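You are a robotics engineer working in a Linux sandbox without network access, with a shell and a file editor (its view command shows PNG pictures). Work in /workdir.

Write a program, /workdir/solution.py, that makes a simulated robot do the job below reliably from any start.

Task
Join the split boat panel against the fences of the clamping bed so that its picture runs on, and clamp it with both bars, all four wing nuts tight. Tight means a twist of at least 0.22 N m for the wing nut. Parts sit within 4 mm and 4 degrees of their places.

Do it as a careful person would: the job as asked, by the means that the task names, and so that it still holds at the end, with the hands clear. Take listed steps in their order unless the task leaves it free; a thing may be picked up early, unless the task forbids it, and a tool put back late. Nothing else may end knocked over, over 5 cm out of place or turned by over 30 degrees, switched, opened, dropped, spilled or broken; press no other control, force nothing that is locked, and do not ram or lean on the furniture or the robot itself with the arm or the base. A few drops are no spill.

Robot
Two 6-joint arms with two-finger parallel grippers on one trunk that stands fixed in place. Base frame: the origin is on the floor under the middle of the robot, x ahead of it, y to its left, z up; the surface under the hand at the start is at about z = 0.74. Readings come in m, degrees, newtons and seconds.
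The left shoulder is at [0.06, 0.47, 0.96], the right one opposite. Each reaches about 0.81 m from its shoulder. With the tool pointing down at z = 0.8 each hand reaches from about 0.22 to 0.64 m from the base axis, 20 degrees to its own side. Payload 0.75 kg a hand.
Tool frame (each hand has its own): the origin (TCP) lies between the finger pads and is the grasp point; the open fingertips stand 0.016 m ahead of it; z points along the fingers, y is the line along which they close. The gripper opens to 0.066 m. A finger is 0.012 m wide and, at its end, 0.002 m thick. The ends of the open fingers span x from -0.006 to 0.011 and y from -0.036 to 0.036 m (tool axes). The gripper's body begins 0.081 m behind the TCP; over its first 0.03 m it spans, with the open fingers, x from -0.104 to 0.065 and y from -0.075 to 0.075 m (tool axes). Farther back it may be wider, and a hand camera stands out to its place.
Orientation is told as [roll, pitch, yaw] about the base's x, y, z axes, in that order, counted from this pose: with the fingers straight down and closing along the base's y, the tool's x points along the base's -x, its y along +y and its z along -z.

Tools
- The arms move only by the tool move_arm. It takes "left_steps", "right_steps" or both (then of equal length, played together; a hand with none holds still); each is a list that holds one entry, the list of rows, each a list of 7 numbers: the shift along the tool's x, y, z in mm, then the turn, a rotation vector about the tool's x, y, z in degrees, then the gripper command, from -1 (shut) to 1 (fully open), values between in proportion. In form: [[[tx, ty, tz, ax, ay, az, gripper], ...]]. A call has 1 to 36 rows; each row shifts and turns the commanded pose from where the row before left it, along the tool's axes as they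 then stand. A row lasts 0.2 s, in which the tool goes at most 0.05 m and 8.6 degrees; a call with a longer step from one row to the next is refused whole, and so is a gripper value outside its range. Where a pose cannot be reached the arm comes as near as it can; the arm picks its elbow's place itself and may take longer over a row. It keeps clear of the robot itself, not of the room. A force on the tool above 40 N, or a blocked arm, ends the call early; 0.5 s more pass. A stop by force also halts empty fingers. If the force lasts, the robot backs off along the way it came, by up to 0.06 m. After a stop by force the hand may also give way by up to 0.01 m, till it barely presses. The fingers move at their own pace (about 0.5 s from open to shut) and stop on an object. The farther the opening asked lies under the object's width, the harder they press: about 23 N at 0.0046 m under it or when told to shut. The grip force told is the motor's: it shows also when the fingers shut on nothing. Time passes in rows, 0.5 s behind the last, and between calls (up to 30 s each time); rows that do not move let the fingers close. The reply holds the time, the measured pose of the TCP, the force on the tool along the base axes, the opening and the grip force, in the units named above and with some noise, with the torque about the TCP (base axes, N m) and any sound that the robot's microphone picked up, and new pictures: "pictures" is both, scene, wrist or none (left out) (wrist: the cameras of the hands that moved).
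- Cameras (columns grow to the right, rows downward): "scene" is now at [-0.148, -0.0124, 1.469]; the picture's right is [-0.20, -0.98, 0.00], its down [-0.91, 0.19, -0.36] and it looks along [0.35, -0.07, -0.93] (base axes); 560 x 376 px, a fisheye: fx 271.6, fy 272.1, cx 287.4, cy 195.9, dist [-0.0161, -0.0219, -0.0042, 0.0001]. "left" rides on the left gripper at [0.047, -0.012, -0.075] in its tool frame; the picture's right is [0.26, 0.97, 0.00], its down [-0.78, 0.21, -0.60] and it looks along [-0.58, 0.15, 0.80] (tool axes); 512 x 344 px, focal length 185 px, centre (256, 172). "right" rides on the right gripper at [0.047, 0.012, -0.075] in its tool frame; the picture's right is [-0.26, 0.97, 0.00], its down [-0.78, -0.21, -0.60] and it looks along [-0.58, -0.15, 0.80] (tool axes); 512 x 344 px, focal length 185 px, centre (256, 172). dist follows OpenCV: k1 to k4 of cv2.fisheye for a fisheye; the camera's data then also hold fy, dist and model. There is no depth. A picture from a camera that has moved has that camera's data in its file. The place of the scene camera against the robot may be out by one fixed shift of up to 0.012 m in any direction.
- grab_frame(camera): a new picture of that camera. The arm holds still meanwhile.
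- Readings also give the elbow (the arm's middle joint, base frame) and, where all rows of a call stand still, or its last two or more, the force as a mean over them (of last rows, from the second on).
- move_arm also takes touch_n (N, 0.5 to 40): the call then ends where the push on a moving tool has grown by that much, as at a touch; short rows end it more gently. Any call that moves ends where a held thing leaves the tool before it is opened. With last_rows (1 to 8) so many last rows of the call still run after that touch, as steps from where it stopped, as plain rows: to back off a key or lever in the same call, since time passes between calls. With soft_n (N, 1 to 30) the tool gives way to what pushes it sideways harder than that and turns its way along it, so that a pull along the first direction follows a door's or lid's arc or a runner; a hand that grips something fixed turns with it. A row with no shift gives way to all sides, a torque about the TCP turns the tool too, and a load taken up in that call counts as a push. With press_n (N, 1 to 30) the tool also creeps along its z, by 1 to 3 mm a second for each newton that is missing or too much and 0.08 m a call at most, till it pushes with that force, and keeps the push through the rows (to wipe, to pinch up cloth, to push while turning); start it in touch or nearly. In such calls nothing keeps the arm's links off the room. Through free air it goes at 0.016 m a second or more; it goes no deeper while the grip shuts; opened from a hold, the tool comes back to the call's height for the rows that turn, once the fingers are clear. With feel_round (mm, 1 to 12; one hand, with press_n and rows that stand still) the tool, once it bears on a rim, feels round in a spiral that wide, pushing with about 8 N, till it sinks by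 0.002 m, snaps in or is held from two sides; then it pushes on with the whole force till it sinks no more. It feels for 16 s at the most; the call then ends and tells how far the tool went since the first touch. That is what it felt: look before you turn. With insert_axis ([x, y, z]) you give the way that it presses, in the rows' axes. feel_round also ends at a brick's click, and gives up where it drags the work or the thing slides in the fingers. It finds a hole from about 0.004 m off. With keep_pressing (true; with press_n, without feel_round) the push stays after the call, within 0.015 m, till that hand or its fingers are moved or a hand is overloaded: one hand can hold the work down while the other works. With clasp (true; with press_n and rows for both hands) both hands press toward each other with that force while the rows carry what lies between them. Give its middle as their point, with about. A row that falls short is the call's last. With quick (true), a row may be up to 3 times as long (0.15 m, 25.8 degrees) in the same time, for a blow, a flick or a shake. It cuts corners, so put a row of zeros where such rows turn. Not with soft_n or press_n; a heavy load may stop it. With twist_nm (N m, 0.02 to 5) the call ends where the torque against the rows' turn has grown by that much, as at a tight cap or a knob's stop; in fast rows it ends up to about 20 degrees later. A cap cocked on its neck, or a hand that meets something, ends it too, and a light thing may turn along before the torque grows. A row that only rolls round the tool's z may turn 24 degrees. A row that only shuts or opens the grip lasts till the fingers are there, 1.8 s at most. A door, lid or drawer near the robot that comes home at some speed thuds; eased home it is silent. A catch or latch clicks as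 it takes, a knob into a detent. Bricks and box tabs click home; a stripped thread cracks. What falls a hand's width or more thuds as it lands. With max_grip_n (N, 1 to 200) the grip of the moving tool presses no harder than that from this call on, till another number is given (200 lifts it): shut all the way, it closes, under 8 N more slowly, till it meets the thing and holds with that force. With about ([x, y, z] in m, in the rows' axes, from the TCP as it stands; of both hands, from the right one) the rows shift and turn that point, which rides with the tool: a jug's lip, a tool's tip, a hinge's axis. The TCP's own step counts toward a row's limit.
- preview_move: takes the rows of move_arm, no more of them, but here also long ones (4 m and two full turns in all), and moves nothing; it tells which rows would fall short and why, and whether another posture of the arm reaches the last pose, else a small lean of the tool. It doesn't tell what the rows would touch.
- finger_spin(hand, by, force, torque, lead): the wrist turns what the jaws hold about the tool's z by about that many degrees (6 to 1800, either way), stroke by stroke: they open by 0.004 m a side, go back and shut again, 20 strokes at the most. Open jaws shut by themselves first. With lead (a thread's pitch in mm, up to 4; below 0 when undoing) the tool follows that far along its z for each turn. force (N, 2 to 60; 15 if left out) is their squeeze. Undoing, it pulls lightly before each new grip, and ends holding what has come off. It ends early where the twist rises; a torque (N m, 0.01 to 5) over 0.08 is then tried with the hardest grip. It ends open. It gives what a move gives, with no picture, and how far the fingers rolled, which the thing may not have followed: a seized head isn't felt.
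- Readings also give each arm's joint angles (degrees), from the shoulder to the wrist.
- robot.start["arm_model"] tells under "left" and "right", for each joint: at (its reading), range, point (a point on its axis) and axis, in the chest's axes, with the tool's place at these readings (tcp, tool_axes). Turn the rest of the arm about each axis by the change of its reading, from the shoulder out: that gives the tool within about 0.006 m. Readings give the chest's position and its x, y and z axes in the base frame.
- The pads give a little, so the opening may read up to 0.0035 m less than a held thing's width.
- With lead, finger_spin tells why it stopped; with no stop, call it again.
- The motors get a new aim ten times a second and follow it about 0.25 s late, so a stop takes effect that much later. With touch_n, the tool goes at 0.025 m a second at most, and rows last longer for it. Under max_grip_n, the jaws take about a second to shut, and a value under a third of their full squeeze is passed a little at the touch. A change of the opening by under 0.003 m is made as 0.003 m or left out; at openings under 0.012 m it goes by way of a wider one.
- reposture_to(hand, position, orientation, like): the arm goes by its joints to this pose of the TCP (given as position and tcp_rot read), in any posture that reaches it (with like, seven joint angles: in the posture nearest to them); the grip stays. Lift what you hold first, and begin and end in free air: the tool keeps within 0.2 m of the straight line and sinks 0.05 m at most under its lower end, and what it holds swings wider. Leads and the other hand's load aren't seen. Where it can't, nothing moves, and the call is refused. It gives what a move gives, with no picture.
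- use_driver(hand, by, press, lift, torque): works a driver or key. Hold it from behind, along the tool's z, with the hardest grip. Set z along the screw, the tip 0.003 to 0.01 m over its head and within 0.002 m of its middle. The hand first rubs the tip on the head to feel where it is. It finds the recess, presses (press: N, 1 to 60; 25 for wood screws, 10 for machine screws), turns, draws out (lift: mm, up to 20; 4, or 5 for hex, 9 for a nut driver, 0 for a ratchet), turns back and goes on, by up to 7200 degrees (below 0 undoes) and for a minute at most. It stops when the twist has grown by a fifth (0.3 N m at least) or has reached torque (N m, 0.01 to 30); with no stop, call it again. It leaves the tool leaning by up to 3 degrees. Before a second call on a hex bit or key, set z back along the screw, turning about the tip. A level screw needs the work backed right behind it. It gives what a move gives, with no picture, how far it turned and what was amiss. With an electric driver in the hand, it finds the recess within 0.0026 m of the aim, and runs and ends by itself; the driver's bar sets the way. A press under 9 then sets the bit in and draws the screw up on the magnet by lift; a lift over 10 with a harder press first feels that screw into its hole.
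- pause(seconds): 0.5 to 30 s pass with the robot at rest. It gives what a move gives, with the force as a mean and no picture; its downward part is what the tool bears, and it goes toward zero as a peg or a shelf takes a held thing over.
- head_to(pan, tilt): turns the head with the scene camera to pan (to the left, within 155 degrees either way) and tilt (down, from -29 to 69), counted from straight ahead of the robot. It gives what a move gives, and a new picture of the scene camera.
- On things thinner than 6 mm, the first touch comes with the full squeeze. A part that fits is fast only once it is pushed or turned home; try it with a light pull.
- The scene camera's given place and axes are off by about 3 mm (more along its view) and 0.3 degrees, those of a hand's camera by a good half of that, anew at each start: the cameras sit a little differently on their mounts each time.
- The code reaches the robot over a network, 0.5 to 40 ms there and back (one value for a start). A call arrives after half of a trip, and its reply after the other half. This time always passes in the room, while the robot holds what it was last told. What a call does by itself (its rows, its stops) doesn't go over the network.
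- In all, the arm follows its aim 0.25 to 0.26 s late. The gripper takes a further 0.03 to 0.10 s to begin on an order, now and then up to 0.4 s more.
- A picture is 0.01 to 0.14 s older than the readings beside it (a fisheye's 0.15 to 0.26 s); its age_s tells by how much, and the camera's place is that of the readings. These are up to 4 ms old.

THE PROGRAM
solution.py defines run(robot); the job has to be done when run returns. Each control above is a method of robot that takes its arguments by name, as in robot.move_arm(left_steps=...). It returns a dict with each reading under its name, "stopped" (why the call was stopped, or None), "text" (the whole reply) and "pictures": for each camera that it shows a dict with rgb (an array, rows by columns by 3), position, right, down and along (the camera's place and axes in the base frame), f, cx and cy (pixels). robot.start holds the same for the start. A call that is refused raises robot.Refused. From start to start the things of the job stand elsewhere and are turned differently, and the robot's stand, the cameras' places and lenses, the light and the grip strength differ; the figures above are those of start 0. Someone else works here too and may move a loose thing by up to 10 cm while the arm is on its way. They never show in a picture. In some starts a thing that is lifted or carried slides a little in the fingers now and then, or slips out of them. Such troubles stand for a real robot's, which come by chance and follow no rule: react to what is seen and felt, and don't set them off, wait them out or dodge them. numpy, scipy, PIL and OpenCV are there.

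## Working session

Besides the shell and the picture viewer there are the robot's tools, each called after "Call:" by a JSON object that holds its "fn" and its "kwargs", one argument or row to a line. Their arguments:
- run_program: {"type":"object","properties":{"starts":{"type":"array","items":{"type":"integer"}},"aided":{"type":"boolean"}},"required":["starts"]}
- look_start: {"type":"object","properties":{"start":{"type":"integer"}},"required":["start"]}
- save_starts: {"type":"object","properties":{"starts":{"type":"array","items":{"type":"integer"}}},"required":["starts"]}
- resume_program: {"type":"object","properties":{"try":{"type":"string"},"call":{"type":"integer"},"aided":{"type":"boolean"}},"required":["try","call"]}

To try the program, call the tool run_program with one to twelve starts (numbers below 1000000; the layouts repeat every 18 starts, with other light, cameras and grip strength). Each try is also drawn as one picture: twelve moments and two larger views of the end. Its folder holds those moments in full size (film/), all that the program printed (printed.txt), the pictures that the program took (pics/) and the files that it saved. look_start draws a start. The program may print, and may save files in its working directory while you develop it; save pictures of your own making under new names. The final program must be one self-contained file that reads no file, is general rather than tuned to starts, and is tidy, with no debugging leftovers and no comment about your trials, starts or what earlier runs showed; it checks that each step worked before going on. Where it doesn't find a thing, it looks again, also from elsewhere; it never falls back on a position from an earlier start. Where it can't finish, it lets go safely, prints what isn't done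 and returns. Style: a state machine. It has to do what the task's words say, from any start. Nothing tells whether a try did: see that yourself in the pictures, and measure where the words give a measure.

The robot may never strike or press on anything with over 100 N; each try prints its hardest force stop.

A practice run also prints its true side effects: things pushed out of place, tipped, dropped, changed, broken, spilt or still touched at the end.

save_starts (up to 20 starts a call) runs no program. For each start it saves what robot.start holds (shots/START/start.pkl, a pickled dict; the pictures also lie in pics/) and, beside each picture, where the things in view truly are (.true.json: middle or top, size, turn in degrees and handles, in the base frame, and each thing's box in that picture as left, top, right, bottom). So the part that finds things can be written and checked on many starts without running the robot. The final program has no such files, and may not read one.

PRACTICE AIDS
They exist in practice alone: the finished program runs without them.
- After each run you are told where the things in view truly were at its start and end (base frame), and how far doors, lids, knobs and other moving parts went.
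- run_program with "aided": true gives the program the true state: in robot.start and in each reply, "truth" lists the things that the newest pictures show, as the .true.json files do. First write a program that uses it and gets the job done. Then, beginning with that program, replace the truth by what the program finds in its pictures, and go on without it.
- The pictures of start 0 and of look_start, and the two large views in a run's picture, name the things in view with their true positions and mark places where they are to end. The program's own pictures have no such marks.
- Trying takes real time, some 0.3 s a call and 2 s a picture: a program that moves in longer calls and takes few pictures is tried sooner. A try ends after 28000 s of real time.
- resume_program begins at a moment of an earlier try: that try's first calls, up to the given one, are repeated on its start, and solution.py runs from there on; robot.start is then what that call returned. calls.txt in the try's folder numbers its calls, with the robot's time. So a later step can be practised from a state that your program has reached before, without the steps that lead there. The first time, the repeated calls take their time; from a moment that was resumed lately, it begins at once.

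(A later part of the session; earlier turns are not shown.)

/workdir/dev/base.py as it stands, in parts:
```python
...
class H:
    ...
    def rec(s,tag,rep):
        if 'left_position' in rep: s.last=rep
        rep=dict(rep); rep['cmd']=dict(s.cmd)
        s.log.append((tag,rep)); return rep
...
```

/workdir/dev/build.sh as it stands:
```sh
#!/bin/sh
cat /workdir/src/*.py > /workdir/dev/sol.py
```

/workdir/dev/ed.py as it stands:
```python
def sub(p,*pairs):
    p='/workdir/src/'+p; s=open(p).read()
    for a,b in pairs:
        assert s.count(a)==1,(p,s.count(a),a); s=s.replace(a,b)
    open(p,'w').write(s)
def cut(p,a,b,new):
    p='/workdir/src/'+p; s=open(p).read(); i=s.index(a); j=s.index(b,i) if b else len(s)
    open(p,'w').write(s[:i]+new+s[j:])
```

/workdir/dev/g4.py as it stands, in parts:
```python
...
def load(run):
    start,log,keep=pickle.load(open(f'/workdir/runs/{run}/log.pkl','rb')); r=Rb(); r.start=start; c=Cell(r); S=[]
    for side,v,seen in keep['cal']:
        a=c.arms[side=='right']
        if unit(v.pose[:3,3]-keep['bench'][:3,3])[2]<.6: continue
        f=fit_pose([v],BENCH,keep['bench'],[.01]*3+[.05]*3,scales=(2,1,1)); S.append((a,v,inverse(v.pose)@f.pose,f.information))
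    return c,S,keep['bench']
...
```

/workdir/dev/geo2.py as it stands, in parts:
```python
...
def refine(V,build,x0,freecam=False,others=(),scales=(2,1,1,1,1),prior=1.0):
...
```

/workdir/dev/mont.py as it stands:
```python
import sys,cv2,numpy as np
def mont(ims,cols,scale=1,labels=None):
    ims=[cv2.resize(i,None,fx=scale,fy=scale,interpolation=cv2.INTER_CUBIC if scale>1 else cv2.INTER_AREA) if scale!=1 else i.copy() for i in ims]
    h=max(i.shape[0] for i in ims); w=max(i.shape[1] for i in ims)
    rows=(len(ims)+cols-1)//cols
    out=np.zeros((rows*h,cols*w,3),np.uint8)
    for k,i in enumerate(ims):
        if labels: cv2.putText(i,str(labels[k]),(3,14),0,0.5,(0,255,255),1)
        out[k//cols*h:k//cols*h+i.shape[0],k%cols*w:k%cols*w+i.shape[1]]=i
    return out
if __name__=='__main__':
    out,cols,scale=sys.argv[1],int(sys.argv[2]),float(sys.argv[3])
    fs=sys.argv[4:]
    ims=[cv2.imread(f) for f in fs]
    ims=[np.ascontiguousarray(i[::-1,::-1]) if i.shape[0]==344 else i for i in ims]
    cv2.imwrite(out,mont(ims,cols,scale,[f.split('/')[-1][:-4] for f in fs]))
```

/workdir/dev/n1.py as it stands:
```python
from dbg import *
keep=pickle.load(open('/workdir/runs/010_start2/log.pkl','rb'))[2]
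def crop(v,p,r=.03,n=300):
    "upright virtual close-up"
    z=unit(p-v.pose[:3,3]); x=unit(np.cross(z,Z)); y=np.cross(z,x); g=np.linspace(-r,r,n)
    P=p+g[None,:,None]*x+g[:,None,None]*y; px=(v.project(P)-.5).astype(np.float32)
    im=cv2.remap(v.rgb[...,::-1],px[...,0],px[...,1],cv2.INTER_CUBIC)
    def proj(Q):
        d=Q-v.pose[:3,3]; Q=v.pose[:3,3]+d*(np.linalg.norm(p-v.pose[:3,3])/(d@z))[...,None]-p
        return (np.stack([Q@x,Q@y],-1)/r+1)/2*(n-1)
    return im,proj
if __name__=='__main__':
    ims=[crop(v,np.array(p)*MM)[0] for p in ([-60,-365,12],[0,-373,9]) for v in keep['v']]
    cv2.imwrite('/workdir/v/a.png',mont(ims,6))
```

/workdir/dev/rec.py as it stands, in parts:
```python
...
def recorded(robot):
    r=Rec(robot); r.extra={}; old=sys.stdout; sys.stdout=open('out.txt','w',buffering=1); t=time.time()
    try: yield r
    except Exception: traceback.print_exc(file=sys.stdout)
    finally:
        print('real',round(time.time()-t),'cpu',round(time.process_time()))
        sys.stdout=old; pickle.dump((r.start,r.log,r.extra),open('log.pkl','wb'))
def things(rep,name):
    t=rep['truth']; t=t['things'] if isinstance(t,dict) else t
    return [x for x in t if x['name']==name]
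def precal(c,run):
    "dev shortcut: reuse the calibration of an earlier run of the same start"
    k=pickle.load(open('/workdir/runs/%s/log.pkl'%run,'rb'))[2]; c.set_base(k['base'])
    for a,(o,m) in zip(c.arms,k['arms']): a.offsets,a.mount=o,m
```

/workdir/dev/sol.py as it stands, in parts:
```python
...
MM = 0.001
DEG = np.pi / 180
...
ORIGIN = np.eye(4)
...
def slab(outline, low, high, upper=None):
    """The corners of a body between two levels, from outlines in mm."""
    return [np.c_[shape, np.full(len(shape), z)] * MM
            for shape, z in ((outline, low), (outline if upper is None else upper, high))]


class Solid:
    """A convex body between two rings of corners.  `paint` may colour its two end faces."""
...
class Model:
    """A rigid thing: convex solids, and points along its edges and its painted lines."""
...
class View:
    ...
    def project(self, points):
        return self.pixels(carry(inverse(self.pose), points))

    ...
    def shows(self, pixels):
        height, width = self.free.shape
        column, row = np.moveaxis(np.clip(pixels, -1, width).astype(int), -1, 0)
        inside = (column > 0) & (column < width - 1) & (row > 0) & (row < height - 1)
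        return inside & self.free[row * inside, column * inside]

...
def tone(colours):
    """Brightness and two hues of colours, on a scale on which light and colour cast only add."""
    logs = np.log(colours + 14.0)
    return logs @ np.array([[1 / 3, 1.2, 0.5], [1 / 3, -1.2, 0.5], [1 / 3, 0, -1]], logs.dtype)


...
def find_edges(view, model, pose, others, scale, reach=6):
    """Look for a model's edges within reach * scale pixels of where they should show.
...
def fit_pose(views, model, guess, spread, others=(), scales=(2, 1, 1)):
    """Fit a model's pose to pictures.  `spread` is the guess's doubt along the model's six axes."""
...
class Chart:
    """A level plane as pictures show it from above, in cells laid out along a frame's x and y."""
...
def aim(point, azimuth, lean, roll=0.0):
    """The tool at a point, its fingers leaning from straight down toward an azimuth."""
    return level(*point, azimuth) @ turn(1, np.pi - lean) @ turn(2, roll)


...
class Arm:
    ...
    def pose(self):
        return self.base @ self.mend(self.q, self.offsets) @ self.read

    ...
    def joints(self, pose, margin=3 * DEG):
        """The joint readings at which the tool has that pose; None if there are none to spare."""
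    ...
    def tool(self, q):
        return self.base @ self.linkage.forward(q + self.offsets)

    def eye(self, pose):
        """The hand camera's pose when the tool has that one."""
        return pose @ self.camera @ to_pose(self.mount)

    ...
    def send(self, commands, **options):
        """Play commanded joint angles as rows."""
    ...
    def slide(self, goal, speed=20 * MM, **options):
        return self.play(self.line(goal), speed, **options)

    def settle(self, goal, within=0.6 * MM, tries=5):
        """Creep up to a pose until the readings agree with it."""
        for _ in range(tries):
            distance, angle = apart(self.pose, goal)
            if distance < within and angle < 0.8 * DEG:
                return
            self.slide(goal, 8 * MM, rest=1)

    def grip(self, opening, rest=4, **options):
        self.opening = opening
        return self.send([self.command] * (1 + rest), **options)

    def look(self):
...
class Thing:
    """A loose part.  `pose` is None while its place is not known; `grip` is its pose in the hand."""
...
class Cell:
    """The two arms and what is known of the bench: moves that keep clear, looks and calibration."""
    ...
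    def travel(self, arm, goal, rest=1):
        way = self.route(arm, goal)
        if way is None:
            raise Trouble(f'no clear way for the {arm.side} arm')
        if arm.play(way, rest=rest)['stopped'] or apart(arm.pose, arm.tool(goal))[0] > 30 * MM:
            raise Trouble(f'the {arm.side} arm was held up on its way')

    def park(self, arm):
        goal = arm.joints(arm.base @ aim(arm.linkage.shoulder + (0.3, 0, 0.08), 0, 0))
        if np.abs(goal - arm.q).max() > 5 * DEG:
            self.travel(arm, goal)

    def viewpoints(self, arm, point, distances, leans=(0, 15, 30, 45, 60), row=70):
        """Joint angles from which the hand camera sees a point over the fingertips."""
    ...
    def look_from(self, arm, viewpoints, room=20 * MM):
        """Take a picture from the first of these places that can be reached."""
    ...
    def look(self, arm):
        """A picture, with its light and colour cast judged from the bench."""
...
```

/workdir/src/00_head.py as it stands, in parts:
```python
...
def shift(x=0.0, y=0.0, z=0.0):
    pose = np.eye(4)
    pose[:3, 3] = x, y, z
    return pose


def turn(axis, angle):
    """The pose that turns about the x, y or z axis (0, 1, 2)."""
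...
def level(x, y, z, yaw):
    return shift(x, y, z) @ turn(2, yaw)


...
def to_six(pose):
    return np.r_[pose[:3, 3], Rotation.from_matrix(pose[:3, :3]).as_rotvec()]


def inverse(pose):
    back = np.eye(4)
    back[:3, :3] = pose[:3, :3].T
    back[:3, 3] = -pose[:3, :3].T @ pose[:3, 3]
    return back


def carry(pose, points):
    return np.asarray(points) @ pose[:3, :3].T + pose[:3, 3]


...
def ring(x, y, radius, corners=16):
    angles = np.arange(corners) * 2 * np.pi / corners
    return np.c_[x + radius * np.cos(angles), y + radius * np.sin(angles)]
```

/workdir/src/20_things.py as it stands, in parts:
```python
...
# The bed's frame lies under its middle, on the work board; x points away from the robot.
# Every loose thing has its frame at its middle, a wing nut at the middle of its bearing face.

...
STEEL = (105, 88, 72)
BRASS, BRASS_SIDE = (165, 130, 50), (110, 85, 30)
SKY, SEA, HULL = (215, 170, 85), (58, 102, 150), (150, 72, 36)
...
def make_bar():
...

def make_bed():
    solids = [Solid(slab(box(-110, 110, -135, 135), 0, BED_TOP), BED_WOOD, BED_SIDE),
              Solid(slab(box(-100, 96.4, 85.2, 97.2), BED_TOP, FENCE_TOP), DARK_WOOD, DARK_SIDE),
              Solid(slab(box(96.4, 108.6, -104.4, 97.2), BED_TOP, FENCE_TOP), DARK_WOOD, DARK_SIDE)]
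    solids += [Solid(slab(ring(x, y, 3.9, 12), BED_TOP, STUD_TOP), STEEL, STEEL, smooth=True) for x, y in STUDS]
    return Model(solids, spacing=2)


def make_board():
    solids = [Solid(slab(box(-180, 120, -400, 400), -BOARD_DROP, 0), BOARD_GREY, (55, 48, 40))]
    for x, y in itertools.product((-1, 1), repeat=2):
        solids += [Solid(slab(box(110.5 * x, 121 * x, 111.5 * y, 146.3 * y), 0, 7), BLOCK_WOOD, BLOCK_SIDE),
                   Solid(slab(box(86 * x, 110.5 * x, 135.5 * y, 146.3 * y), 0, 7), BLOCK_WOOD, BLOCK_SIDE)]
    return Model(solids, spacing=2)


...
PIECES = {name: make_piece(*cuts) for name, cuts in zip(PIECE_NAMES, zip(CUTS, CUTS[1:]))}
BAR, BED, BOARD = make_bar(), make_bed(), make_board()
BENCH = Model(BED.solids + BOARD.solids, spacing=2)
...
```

View /workdir/v/a.png

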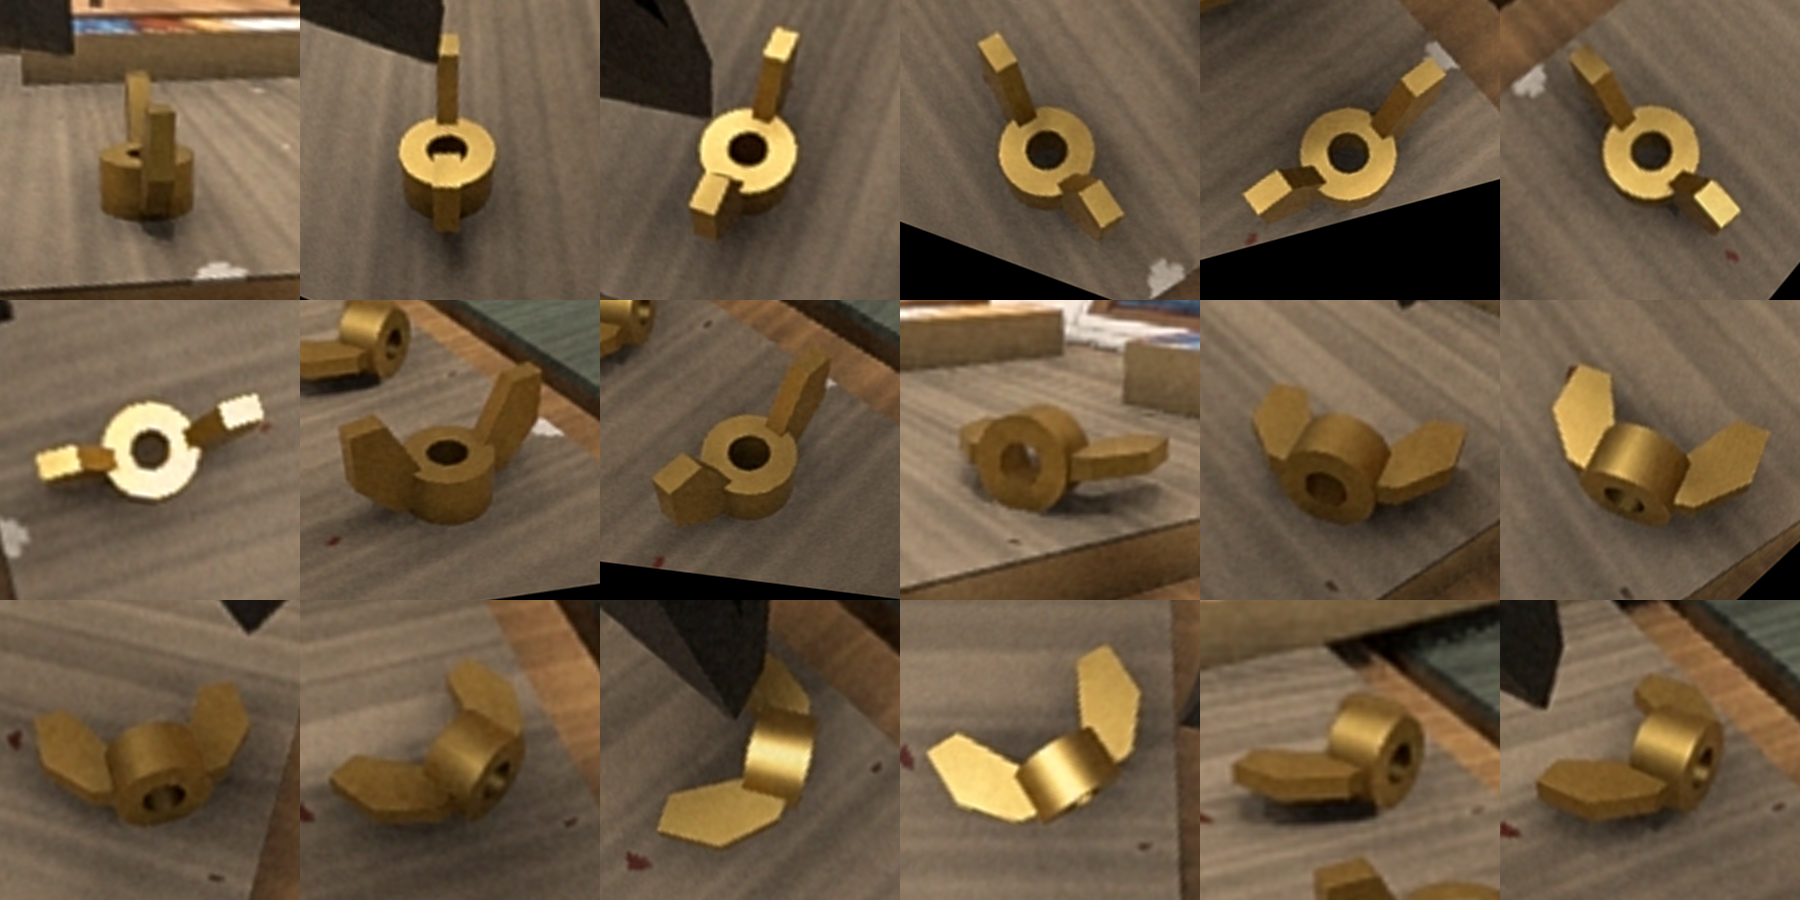

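```bash
cd /workdir; cat > dev/n2.py <<'E'
from n1 import *
from geo2 import refine
def nut(a):
    def paint(s,c): return np.where(np.hypot(s[:,:1],s[:,1:2])<a['hr'],(70,52,20),c)
    W=np.array([(a['r0'],a['z0']),(a['r1'],a['z1']),(a['r2'],a['z2']),(a['r3'],a['z3']),(a['r4'],a['z3']),(a['r5'],a['z5'])])
    s=[Solid(slab(ring(0,0,a['R'],20),0,a['H']),BRASS,BRASS_SIDE,smooth=True,paint=paint)]
    s+=[Solid(carry(turn(0,np.pi/2),slab(W*(k,1),-a['t'],a['t'])),BRASS,BRASS_SIDE) for k in(-1,1)]
    return Model(s,[(ring(0,0,a['hr'],16)[np.arange(17)%16],z,n) for z,n in((0,-Z),(a['H'],Z))],spacing=.5)
a=dict(R=9,H=11,hr=3.8,t=2.2,r0=7,z0=2,r1=12,z1=4,r2=21,z2=13,r3=21,z3=24,r4=14,r5=7,z5=11)
V=keep['v']; O=[(BENCH,ORIGIN)]
P=[level(-.06,-.365,0,np.pi/2),level(0,-.373,.009,123*DEG)@turn(0,np.pi/2)@shift(z=-.012)]
P[1]=max([fit_pose(V,nut(a),p,[.003]*3+[.2]*3,O,(2,2,1,1)) for p in (P[1],level(0,-.373,.009,-57*DEG)@turn(0,np.pi/2)@shift(z=-.012))],key=lambda f:f.share).pose
import copy
for it in range(3):
    W=[]
    for k in (0,1):
        f=fit_pose(V,nut(a),P[k],[.003]*3+[.2]*3,O,(1,1)); P[k]=f.pose; print(f.share,to_six(f.pose)*[1e3,1e3,1e3,57.3,57.3,57.3])
        for v in V:
            w=copy.copy(v); g=fit_pose([v],nut(a),P[k],[.001]*3+[.01]*3,O,(1,1)); w.pose=inverse(g.pose)@v.pose; W.append(w)
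    big=Model([Solid(slab(box(-900,900,-900,900),-900,900),BOARD_GREY,BOARD_GREY)],spacing=900)
    sol.TABLE_WOOD=BOARD_GREY
    a=refine(W,lambda a:(nut(a),ORIGIN),a,False,scales=(1,1,1))
ims=[]
for k in (0,1):
  for v in V[1::2]+V[-1:]+V[:1]:
    im,pr=crop(v,carry(P[k],[0,0,.012])); e=find_edges(v,nut(a),P[k],O,1,3)
    for u,q in zip(pr(carry(P[k],e.points)),e.quality): cv2.circle(im,tuple(u.astype(int)),1,(0,255,0) if q>.3 else (255,0,255),-1)
    ims.append(im)
cv2.imwrite('/workdir/v/a.png',mont(ims,6))
E
cd dev; python3 n2.py
```

```text
0.5602597457523886 [ -60.82 -364.6     0.23    1.25    1.57   90.15]
0.5478899371023915 [ -10.31 -379.32    9.41   51.55   93.46   91.99]
share 0.46 n 2427 {'R': 9.34, 'H': 11.12, 'hr': 4.04, 't': 2.15, 'r0': 7.23, 'z0': 1.82, 'r1': 12.73, 'z1': 3.5, 'r2': 21.08, 'z2': 12.62, 'r3': 21.11, 'z3': 24.11, 'r4': 13.88, 'r5': 7.29, 'z5': 11.97}
0.6369470209058847 [ -60.53 -364.56    0.29    0.65    0.76   90.16]
0.6468129296293291 [ -10.4  -379.33    9.25   51.46   92.64   92.51]
share 0.50 n 2399 {'R': 9.45, 'H': 11.15, 'hr': 4.09, 't': 2.14, 'r0': 7.63, 'z0': 1.57, 'r1': 12.94, 'z1': 3.32, 'r2': 21.09, 'z2': 12.47, 'r3': 21.15, 'z3': 24.19, 'r4': 13.85, 'r5': 7.41, 'z5': 12.15}
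0.651070511158538 [ -60.43 -364.5     0.33    0.54    0.34   90.18]
0.650839373877841 [ -10.4  -379.35    9.26   51.47   92.63   92.63]
share 0.51 n 2410 {'R': 9.49, 'H': 11.14, 'hr': 4.11, 't': 2.14, 'r0': 8.27, 'z0': 1.66, 'r1': 13.04, 'z1': 3.21, 'r2': 21.16, 'z2': 12.46, 'r3': 21.19, 'z3': 24.2, 'r4': 13.89, 'r5': 7.43, 'z5': 12.13}
```

View /workdir/v/a.png

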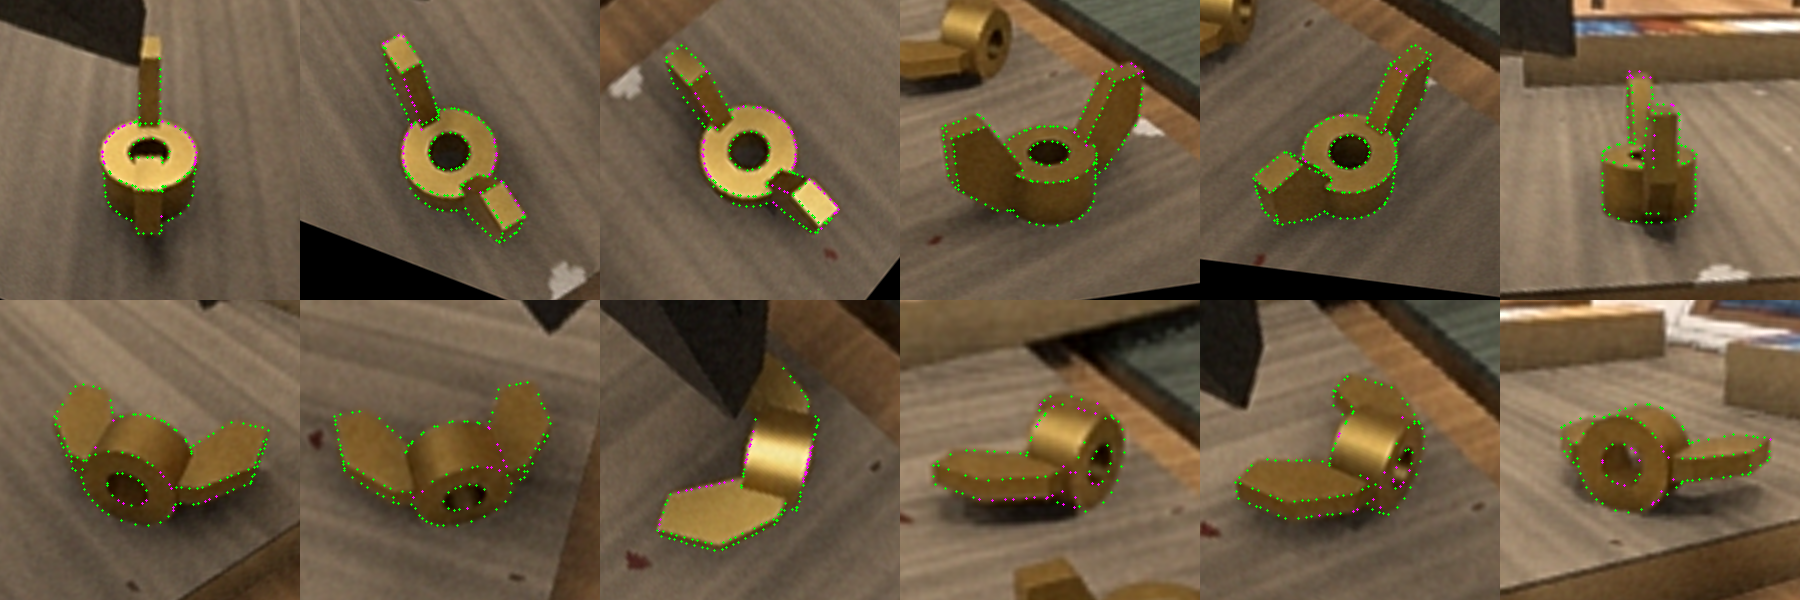

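```bash
cd /workdir; cd dev; python3 - <<'E'
from ed import *
sub('20_things.py',("def make_bed():",'''def make_nut():
    def paint(spots, colour):
        return np.where(np.hypot(spots[:, :1], spots[:, 1:2]) < 4, BRASS_HOLE, colour)

    wing = np.array([(8, 1.6), (13, 3.2), (21, 12.4), (21, 24), (14, 24), (7.4, 12)])
    solids = [Solid(slab(ring(0, 0, 9.3, 20), 0, 11), BRASS, BRASS_SIDE, smooth=True, paint=paint)]
    solids += [Solid(carry(turn(0, np.pi / 2), slab(wing * (side, 1), -2.1, 2.1)), BRASS, BRASS_SIDE)
               for side in (-1, 1)]
    rims = [(ring(0, 0, 4, 16)[np.arange(17) % 16], z, normal) for z, normal in ((0, -Z), (11, Z))]
    return Model(solids, rims, spacing=0.5, mesh=4)


def make_bed():'''),
("BRASS, BRASS_SIDE = (165, 130, 50), (110, 85, 30)","BRASS, BRASS_SIDE, BRASS_HOLE = (145, 108, 42), (108, 78, 28), (55, 40, 15)"),
("BAR, BED, BOARD = make_bar(), make_bed(), make_board()","BAR, NUT, BED, BOARD = make_bar(), make_nut(), make_bed(), make_board()"))
E
cd ..; sh dev/build.sh
cat > solution.py <<'E'
import sys; sys.path.insert(0,'/workdir/dev')
from dbg import *
from rec import *
def run(robot):
  with recorded(robot) as robot:
    c=Cell(robot); keep=robot.extra; L,R=c.arms; precal(c,'009_start2'); keep['v']=[]
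    nut=Thing('nut',NUT,level(-.0604,-.3645,0,np.pi/2)); c.things=[nut]
    def say(tag,r=None):
        p=R.pose; n=p@nut.grip if nut.grip is not None else p
        print(tag,'nut',(n[:3,3]-[-.055,-.115,.069])/MM,'roll',round(R.q[5]/DEG),'F',R.force,'M',R.moment,'w',R.width,r and r['stopped'],r and r['text'].split('left_position')[0][:300].replace('\n',' '))
    def shot(tag):
        r=robot.grab_frame(camera='left'); print('   ',tag,'TRUTH',[(x['centre'],x['yaw'],x['tilt']) for x in things(r,'wing nut') if abs(x['centre'][1]+.06)<.1])
    c.park(L)
    G=aim([-.0604,-.3645,.022],0,0)@shift(x=-.003)
    R.grip(.058); c.travel(R,R.joints(shift(z=.04)@G)); R.settle(shift(z=.04)@G,1*MM); R.slide(G,8*MM,rest=1); R.settle(G,1*MM); say('at')
    r=R.grip(0,6); print(r['text']); nut.grip=inverse(R.pose)@nut.pose; R.load=nut; say('gripped')
    R.slide(shift(z=.1)@G,rest=2)
    S=level(-.055,-.115,.069,0)
    H=max([S@turn(2,a*DEG)@shift(z=.006)@inverse(nut.grip) for a in range(0,360,10)],key=lambda T:-abs(R.joints(T)[5]-120*DEG) if R.joints(T) is not None else -9)
    c.travel(R,R.joints(shift(z=.03)@H)); R.slide(H,8*MM,rest=2)
    v=c.look(R); f=fit_pose([v],NUT,R.pose@nut.grip,[.002]*3+[.05]*3,[(BENCH,ORIGIN)],(2,1,1)); print('in hand',f.share,f.count,to_six(inverse(R.pose@nut.grip)@f.pose)*1e3); keep['v'].append((v,f.pose))
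    p=np.array([-.055,-.115,.075])
    V=sorted(c.viewpoints(L,p,(.2,.24),(45,60,75)),key=lambda q:np.linalg.norm(L.eye(L.tool(q))[:3,3]-p-[-.1,.15,.07]))
    v=c.look_from(L,V,12*MM); keep['v'].append((v,f.pose)); shot('hover')
    R.settle(H,.5*MM,8); say('settled'); v=c.look(L); keep['v'].append((v,R.pose@nut.grip))
    print('CALLS',robot.n)
    for k in range(5):
        r=R.slide(shift(z=-.002*(k+1))@H,4*MM,rest=2,touching=True); say('down',r)
    shot('pressed'); v=c.look(L); keep['v'].append((v,R.pose@nut.grip))
    for k in range(6):
        q=R.command.copy(); q[5]+=R.linkage.sense*45*DEG*(1 if False else 1)
        r=R.send([R.command,q,q]); say('turn',r)
    shot('turned')
    for v,_ in keep['v']: v.blurred={}
E
cd dev; python3 -c "
from dbg import *
class Rb: pass
r=Rb(); r.start=pickle.load(open('/workdir/shots/2/start.pkl','rb')); print([a.linkage.sense for a in Cell(r).arms])"
```

```text
[np.float64(-1.0), np.float64(1.0)]
```

```bash
cd /workdir; sed -i 's/\[5\]-120\*DEG/[5]+140*DEG/' solution.py
```

```text
(no output)
```

Call:
{"fn": "run_program", "kwargs": {
  "starts": [2],
  "aided": true
}}

```text
start 2: the program ran to its end; ended at 43 s after 32 calls; force stops 0; side effects: none; picture: runs/011_start2/film.png
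truly, at the start (base frame, m): sun piece middle [0.573, -0.347, 0.762], turned -172.0 degrees; red sail piece middle [0.478, 0.266, 0.762], turned -90.0 degrees; white sail piece middle [0.478, -0.15, 0.762], turned -90.0 degrees; sprig piece middle [0.478, 0.352, 0.762], turned -90.0 degrees; clamping bar middle [0.301, 0.331, 0.762], turned 98.0 degrees; clamping bar middle [0.318, -0.105, 0.762], turned -90.0 degrees; wing nut middle [0.473, -0.318, 0.761], turned 123.0 degrees; wing nut middle [0.397, 0.462, 0.752], turned 1.0 degrees; wing nut middle [0.413, -0.31, 0.764], turned -90.0 degrees; clamping bed middle [0.473, 0.055, 0.786], turned -90.0 degrees; clamp work board middle [0.443, 0.055, 0.749], turned -90.0 degrees; blue work t-shirt middle [0.482, 0.603, 0.784], its own corners (two of the hem, then the upper outer ends) [[0.576, 0.611, 0.744], [0.471, 0.584, 0.742], [0.562, 0.731, 0.752], [0.551, 0.543, 0.741]], the middle of its top edge [0.372, 0.634, 0.744], 12% lying open; clamp leaflet middle [0.737, 0.006, 0.873], turned -90.0 degrees
truly, at the end (base frame, m): sun piece middle [0.573, -0.347, 0.762], turned -172.0 degrees; red sail piece middle [0.478, 0.266, 0.762], turned -90.0 degrees; white sail piece middle [0.478, -0.15, 0.762], turned -90.0 degrees; sprig piece middle [0.478, 0.352, 0.762], turned -90.0 degrees; clamping bar middle [0.301, 0.331, 0.762], turned 98.0 degrees; clamping bar middle [0.318, -0.105, 0.762], turned -90.0 degrees; wing nut middle [0.473, -0.318, 0.761], turned 123.0 degrees; wing nut middle [0.456, -0.237, 0.764], turned -84.0 degrees; clamping bed middle [0.473, 0.055, 0.786], turned -90.0 degrees; clamp work board middle [0.443, 0.055, 0.749], turned -90.0 degrees; clamp leaflet middle [0.737, 0.006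, 0.873], turned -90.0 degrees
```

```bash
cd /workdir; cat $(ls -d runs/* | tail -1)/out.txt | tr -s ' ' | cut -c1-420
```

```text
at nut [ -2.86 -249.14 -46.72] roll 24 F [-2. -1.3 -7.2] M [ 0.16 -0.27 -0.04] w 0.0579 None None
time_s: 12.2
left_position: [0.3593, 0.4732, 1.0381]
left_tcp_rot: [-0.1, 0.5, 0.0]
left_contact_force: [10.1, -1.3, 1.3]
left_mean force: [10.61, -0.51, 1.83]
left_moment: [0.06, -0.35, 0.0]
left_width: 0.066
left_finger_force: 0.0
left_joint angles: [-0.7, -10.8, 0.0, 106.1, 0.1, 85.3, -0.8]
left_elbow: [0.063, 0.4699, 1.266]
right_position: [0.4162, -0.3084, 0.7748]
right_tcp_rot: [0.9, -0.2, -1.3]
right_contact_force: [-0.6, -0.7, -7.1]
right_mean force: [-0.47, -0.61, -6.17]
right_moment: [0.16, -0.21, -0.05]
right_width: 0.0
right_finger_force: 25.5
right_joint angles: [24.0, 27.2, 0.0, 111.3, 1.1, 40.9, 24.4]
right_elbow: [0.2341, -0.3929, 1.1989]
right joints allow a turn about the tool's z of: [150.0, -200.0]
chest position: [0.0, -0.0001, 0.9598]
chest axes: [[1.0, 0.0, 0.0], [0.0, 1.0, 0.0], [0.0, 0.0, 1.0]]
head pan, tilt: [21.6, 58.8]
gripped nut [ -5.4 -249.5 -69. ] roll 25 F [-0.6 -0.7 -7.1] M [ 0.16 -0.21 -0.05] w 0.0 None None
in hand 0.05516726709743336 1.3240144103384006 [-0.23 -0. 0.02 -0.61 0.89 2.33]
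 hover TRUTH []
settled nut [ 0.3 -0.08 5.92] roll -141 F [ 8. 9.8 -3.1] M [ 0.03 0.07 -0.04] w 0.0 None None
CALLS 18
down nut [ 1.71 -0.05 5.14] roll -141 F [-2.6 -3.1 2. ] M [ 0.17 -0.04 0.01] w 0.0 None time_s: 31.0 
down nut [0.29 0.21 3.63] roll -141 F [-1.1 -2.2 2.1] M [ 0.08 -0.16 0. ] w 0.0 None time_s: 32.1 
down nut [0.24 0.01 2.22] roll -141 F [-0.9 0.7 2.7] M [-0.14 0.02 0. ] w 0.0 None time_s: 33.2 
down nut [ 0.17 -0.72 0.23] roll -141 F [2. 2.5 3.4] M [-0.17 0.23 -0.01] w 0.0 None time_s: 34.5 
down nut [ 0.39 -0.7 -1.66] roll -141 F [3.5 1.9 4.1] M [-0.24 0.14 0. ] w 0.0 None time_s: 35.9 
 pressed TRUTH []
turn nut [ 4.66 -8.54 -2.94] roll -102 F [-1.1 -9.8 3.7] M [ 1.87 -0.36 1.5 ] w 0.0 None time_s: 37.0 
turn nut [ 5.78 -15.06 -4.07] roll -86 F [-6.5 -6.3 -0.5] M [-0.02 0.08 0.01] w 0.0 stopped in row 3 (right hand): the arm was blocked (hand on the other arm); the commanded pose is now the measured one time_s: 38.0 
turn nut [ 3.71 -16.38 -4.03] roll -44 F [-3.7 -3.7 0.5] M [-0.12 0.04 0.05] w 0.0 None time_s: 39.1 
turn nut [ 1.03 -15.89 -3.94] roll 1 F [-3.2 -4.9 -1.8] M [ 0.13 -0.04 -0.02] w 0.0 None time_s: 40.5 
turn nut [ -0.43 -14.52 -3.98] roll 47 F [-7.3 -8.4 -1.3] M [ 0.25 -0.16 0.01] w 0.0 None time_s: 41.6 
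turn nut [ -0.16 -11.15 -4.16] roll 91 F [7.7 7.5 0.3] M [-0.27 0.14 0.06] w 0.0 None time_s: 42.7 
 turned TRUTH []
real 62 cpu 2
```

```bash
cd /workdir; cat > dev/s1.py <<'E'
from dbg import *
ims=[]
for s in (2,6,8,14,15,9):
    keep=pickle.load(open(f'/workdir/runs/009_start{s}/log.pkl','rb'))[2]
    V=keep['survey']; c=Chart(V,shift(0,0,.018),(.27,.53),.0012)
    rgb=np.zeros(c.points.shape); best=np.zeros(c.best.shape)
    M=np.array([[1 / 3, 1.2, 0.5], [1 / 3, -1.2, 0.5], [1 / 3, 0, -1]])
    rgb=np.clip(np.exp(c.tones@np.linalg.inv(M))-14,0,255)*(c.best>0)[...,None]
    ims.append(np.ascontiguousarray(rgb.astype(np.uint8)[::-1,::-1,::-1])); print(s,np.array([v.tint for v in V[::3]]).ravel())
cv2.imwrite('/workdir/v/a.png',mont(ims,2))
E
cd dev; python3 s1.py
```

```text
2 [ 0.03  0.05  0.04  0.02  0.04  0.03  0.01 -0.04 -0.03]
6 [0.26 0.02 0.03 0.36 0.01 0.02 0.15 0.01 0.03]
8 [-0.01 -0.04 -0.02  0.02 -0.06 -0.04 -0.02 -0.01  0.01]
14 [ 0.06 -0.08 -0.1   0.1  -0.09 -0.11 -0.33 -0.07 -0.1 ]
15 [ 0.08 -0.03 -0.08  0.15 -0.04 -0.1   0.06 -0.02 -0.07]
9 [-0.13 -0.08 -0.11 -0.09 -0.09 -0.12  0.04 -0.07 -0.1 ]
```

View /workdir/v/a.png

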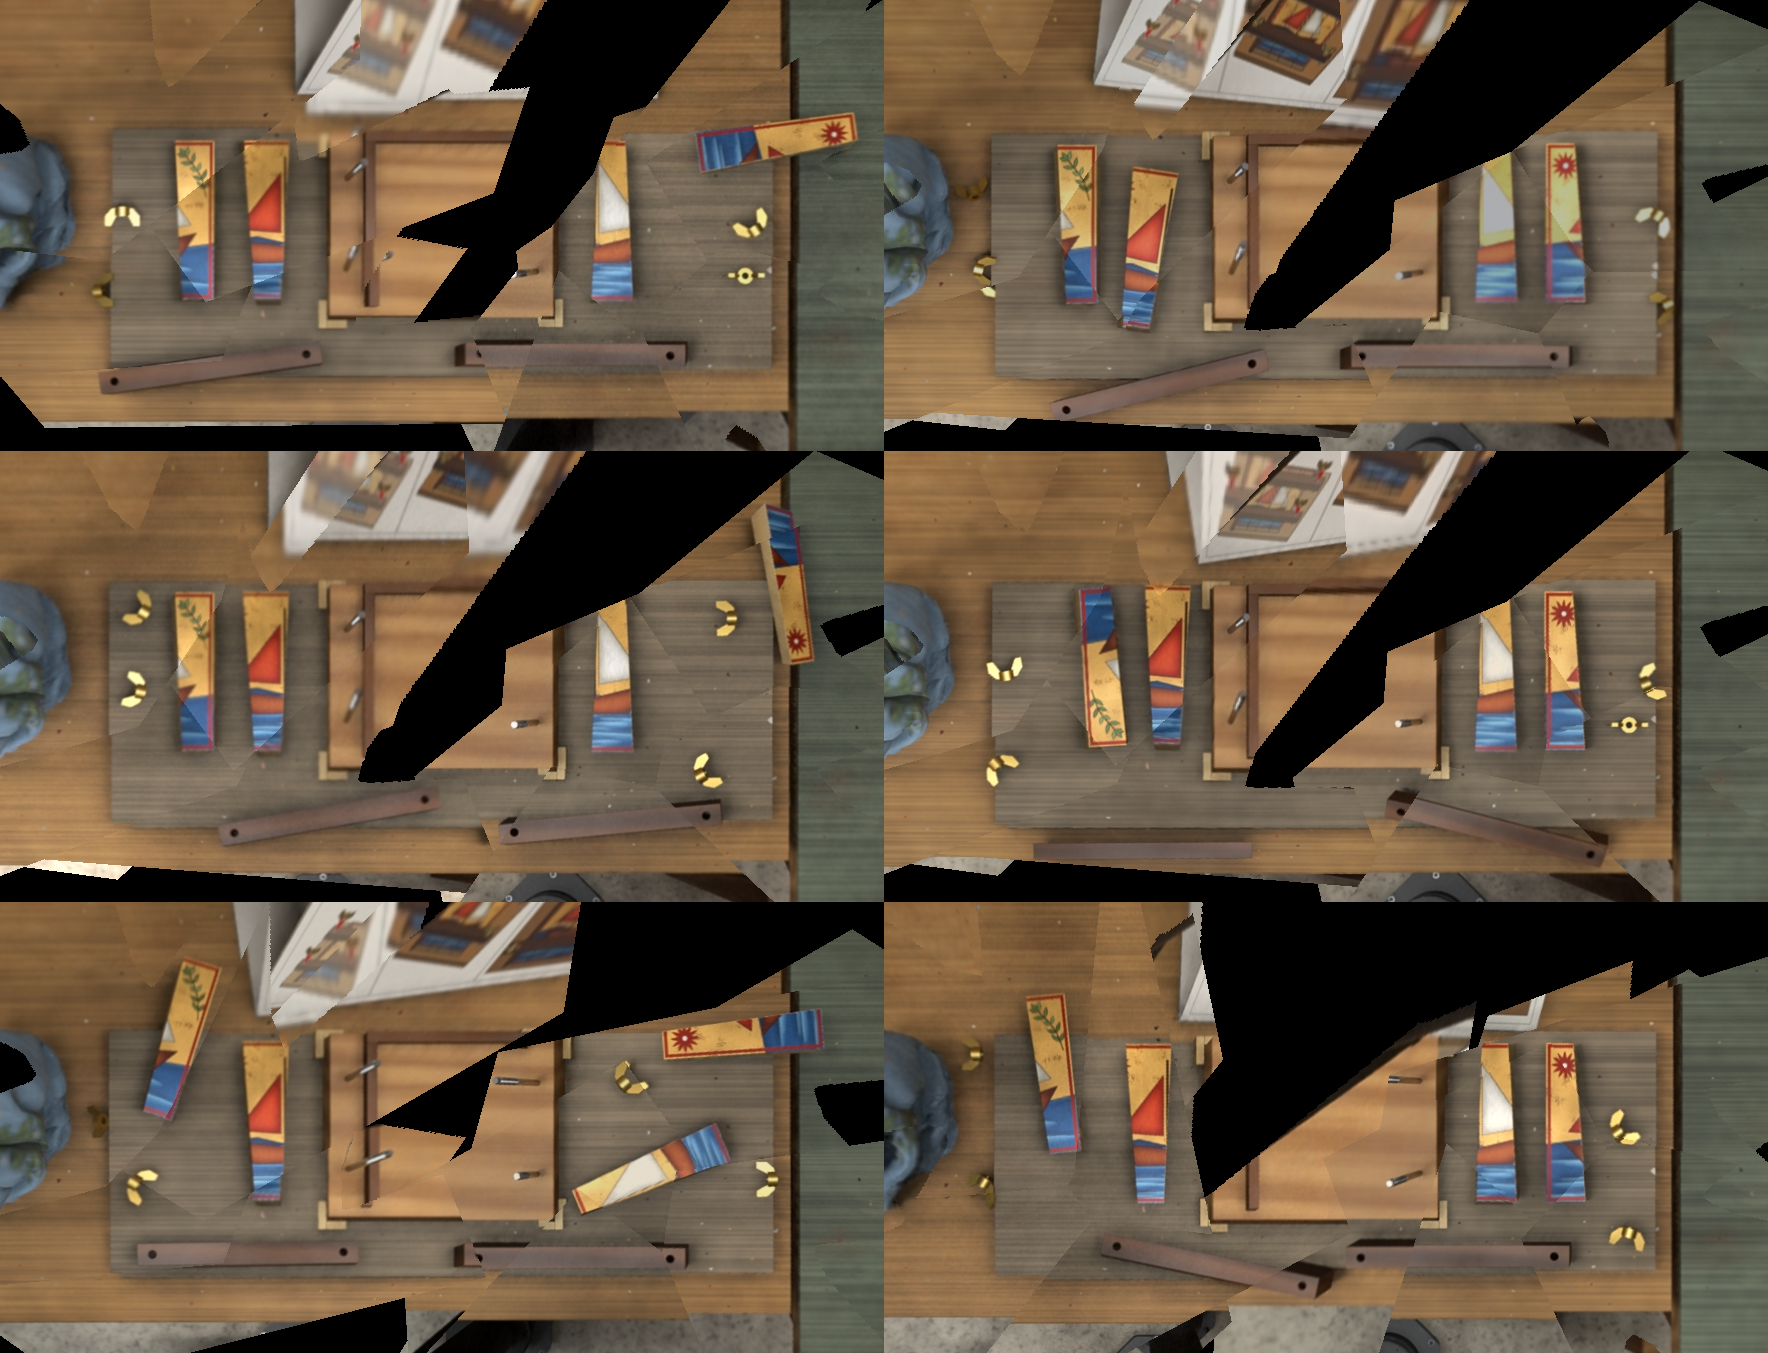

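```bash
cd /workdir; cat > dev/s2.py <<'E'
from n1 import *
N={2:[(-76,407),(9,385),(-60,-365)],6:[(-93,-407),(-55,409),(48,424),(8,-395)],15:[(2,415),(59,-222)],9:[(95,429),(-75,415)],14:[(8,383)]}
ims=[]
for s,P in N.items():
    keep=pickle.load(open(f'/workdir/runs/009_start{s}/log.pkl','rb'))[2]
    for p in P:
        p=np.array([*p,2])*MM
        V=[v for v in keep['survey'] if v.shows(v.project(p+[[0,0,0],[.02,0,0],[-.02,0,0]])).all()]
        V.sort(key=lambda v:np.linalg.norm(v.pose[:3,3]-p))
        for v in V[:2]:
            im,_=crop(v,p,.045,150); t=tone(cv2.GaussianBlur(im[...,::-1].astype(np.float32),(0,0),1.5))-v.tint
            d=t[...,2]-1.8*t[...,1]; g=np.clip(d*400+100,0,255).astype(np.uint8)
            ims.append(np.vstack([im,cv2.cvtColor(g,cv2.COLOR_GRAY2BGR)]))
cv2.imwrite('/workdir/v/a.png',mont(ims,12))
E
cd dev; python3 s2.py
```

```text
(no output)
```

View /workdir/v/a.png

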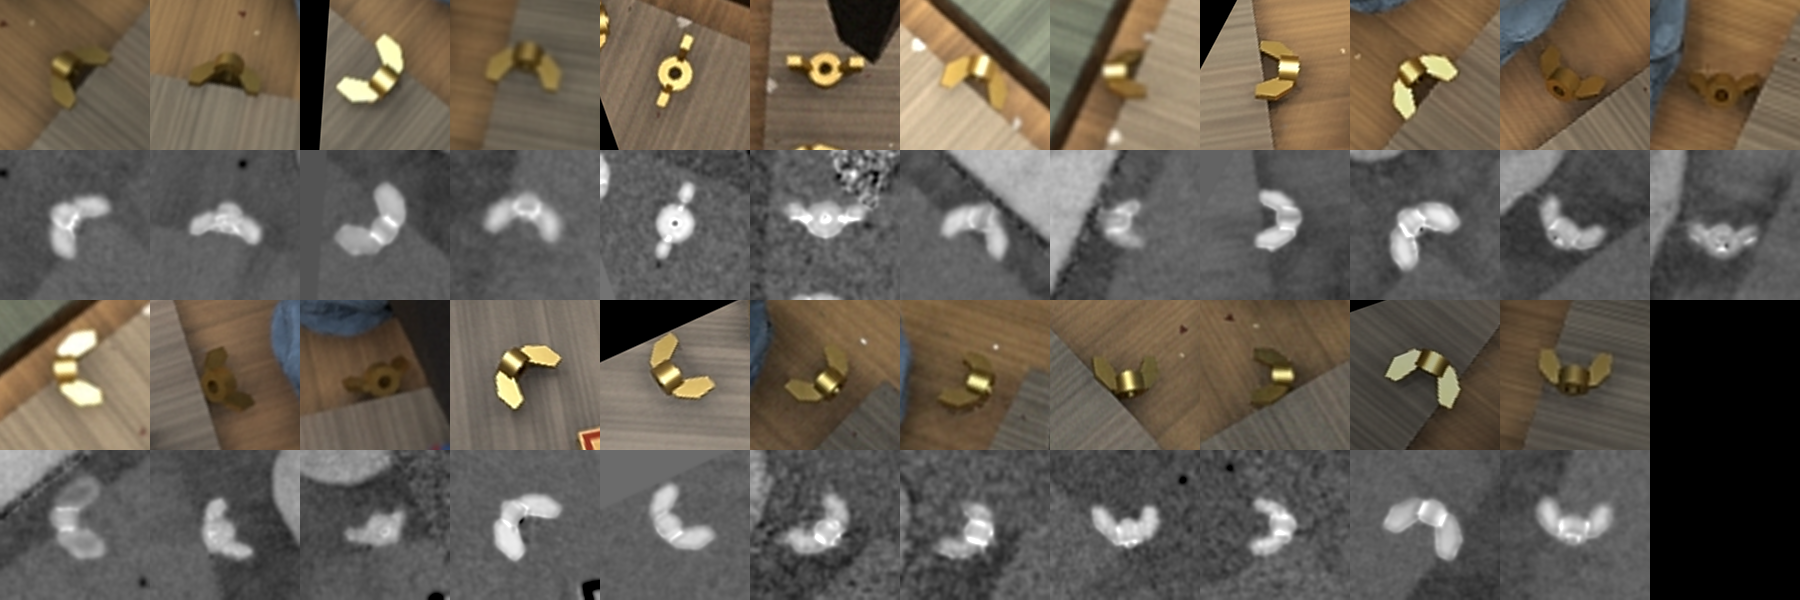

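```bash
cd /workdir; cat runs/011_start2/calls.txt | head -12 | cut -c1-120; python3 - <<'E'
import cv2,glob,sys
sys.path.insert(0,'dev'); from mont import mont
fs=sorted(glob.glob('runs/011_start2/film/*.png'))[:4]
cv2.imwrite('v/a.png',mont([cv2.imread(f)[:190,150:480] for f in fs],4,1.45,[f[-9:] for f in fs]))
E
```

```text
1 2.0 s move_arm
2 3.6 s move_arm
3 6.3 s move_arm
4 7.3 s move_arm
5 9.2 s move_arm
6 10.1 s move_arm
7 12.2 s move_arm
8 14.2 s move_arm
9 20.6 s move_arm
10 22.3 s move_arm
11 22.3 s grab_frame
12 27.1 s move_arm
```

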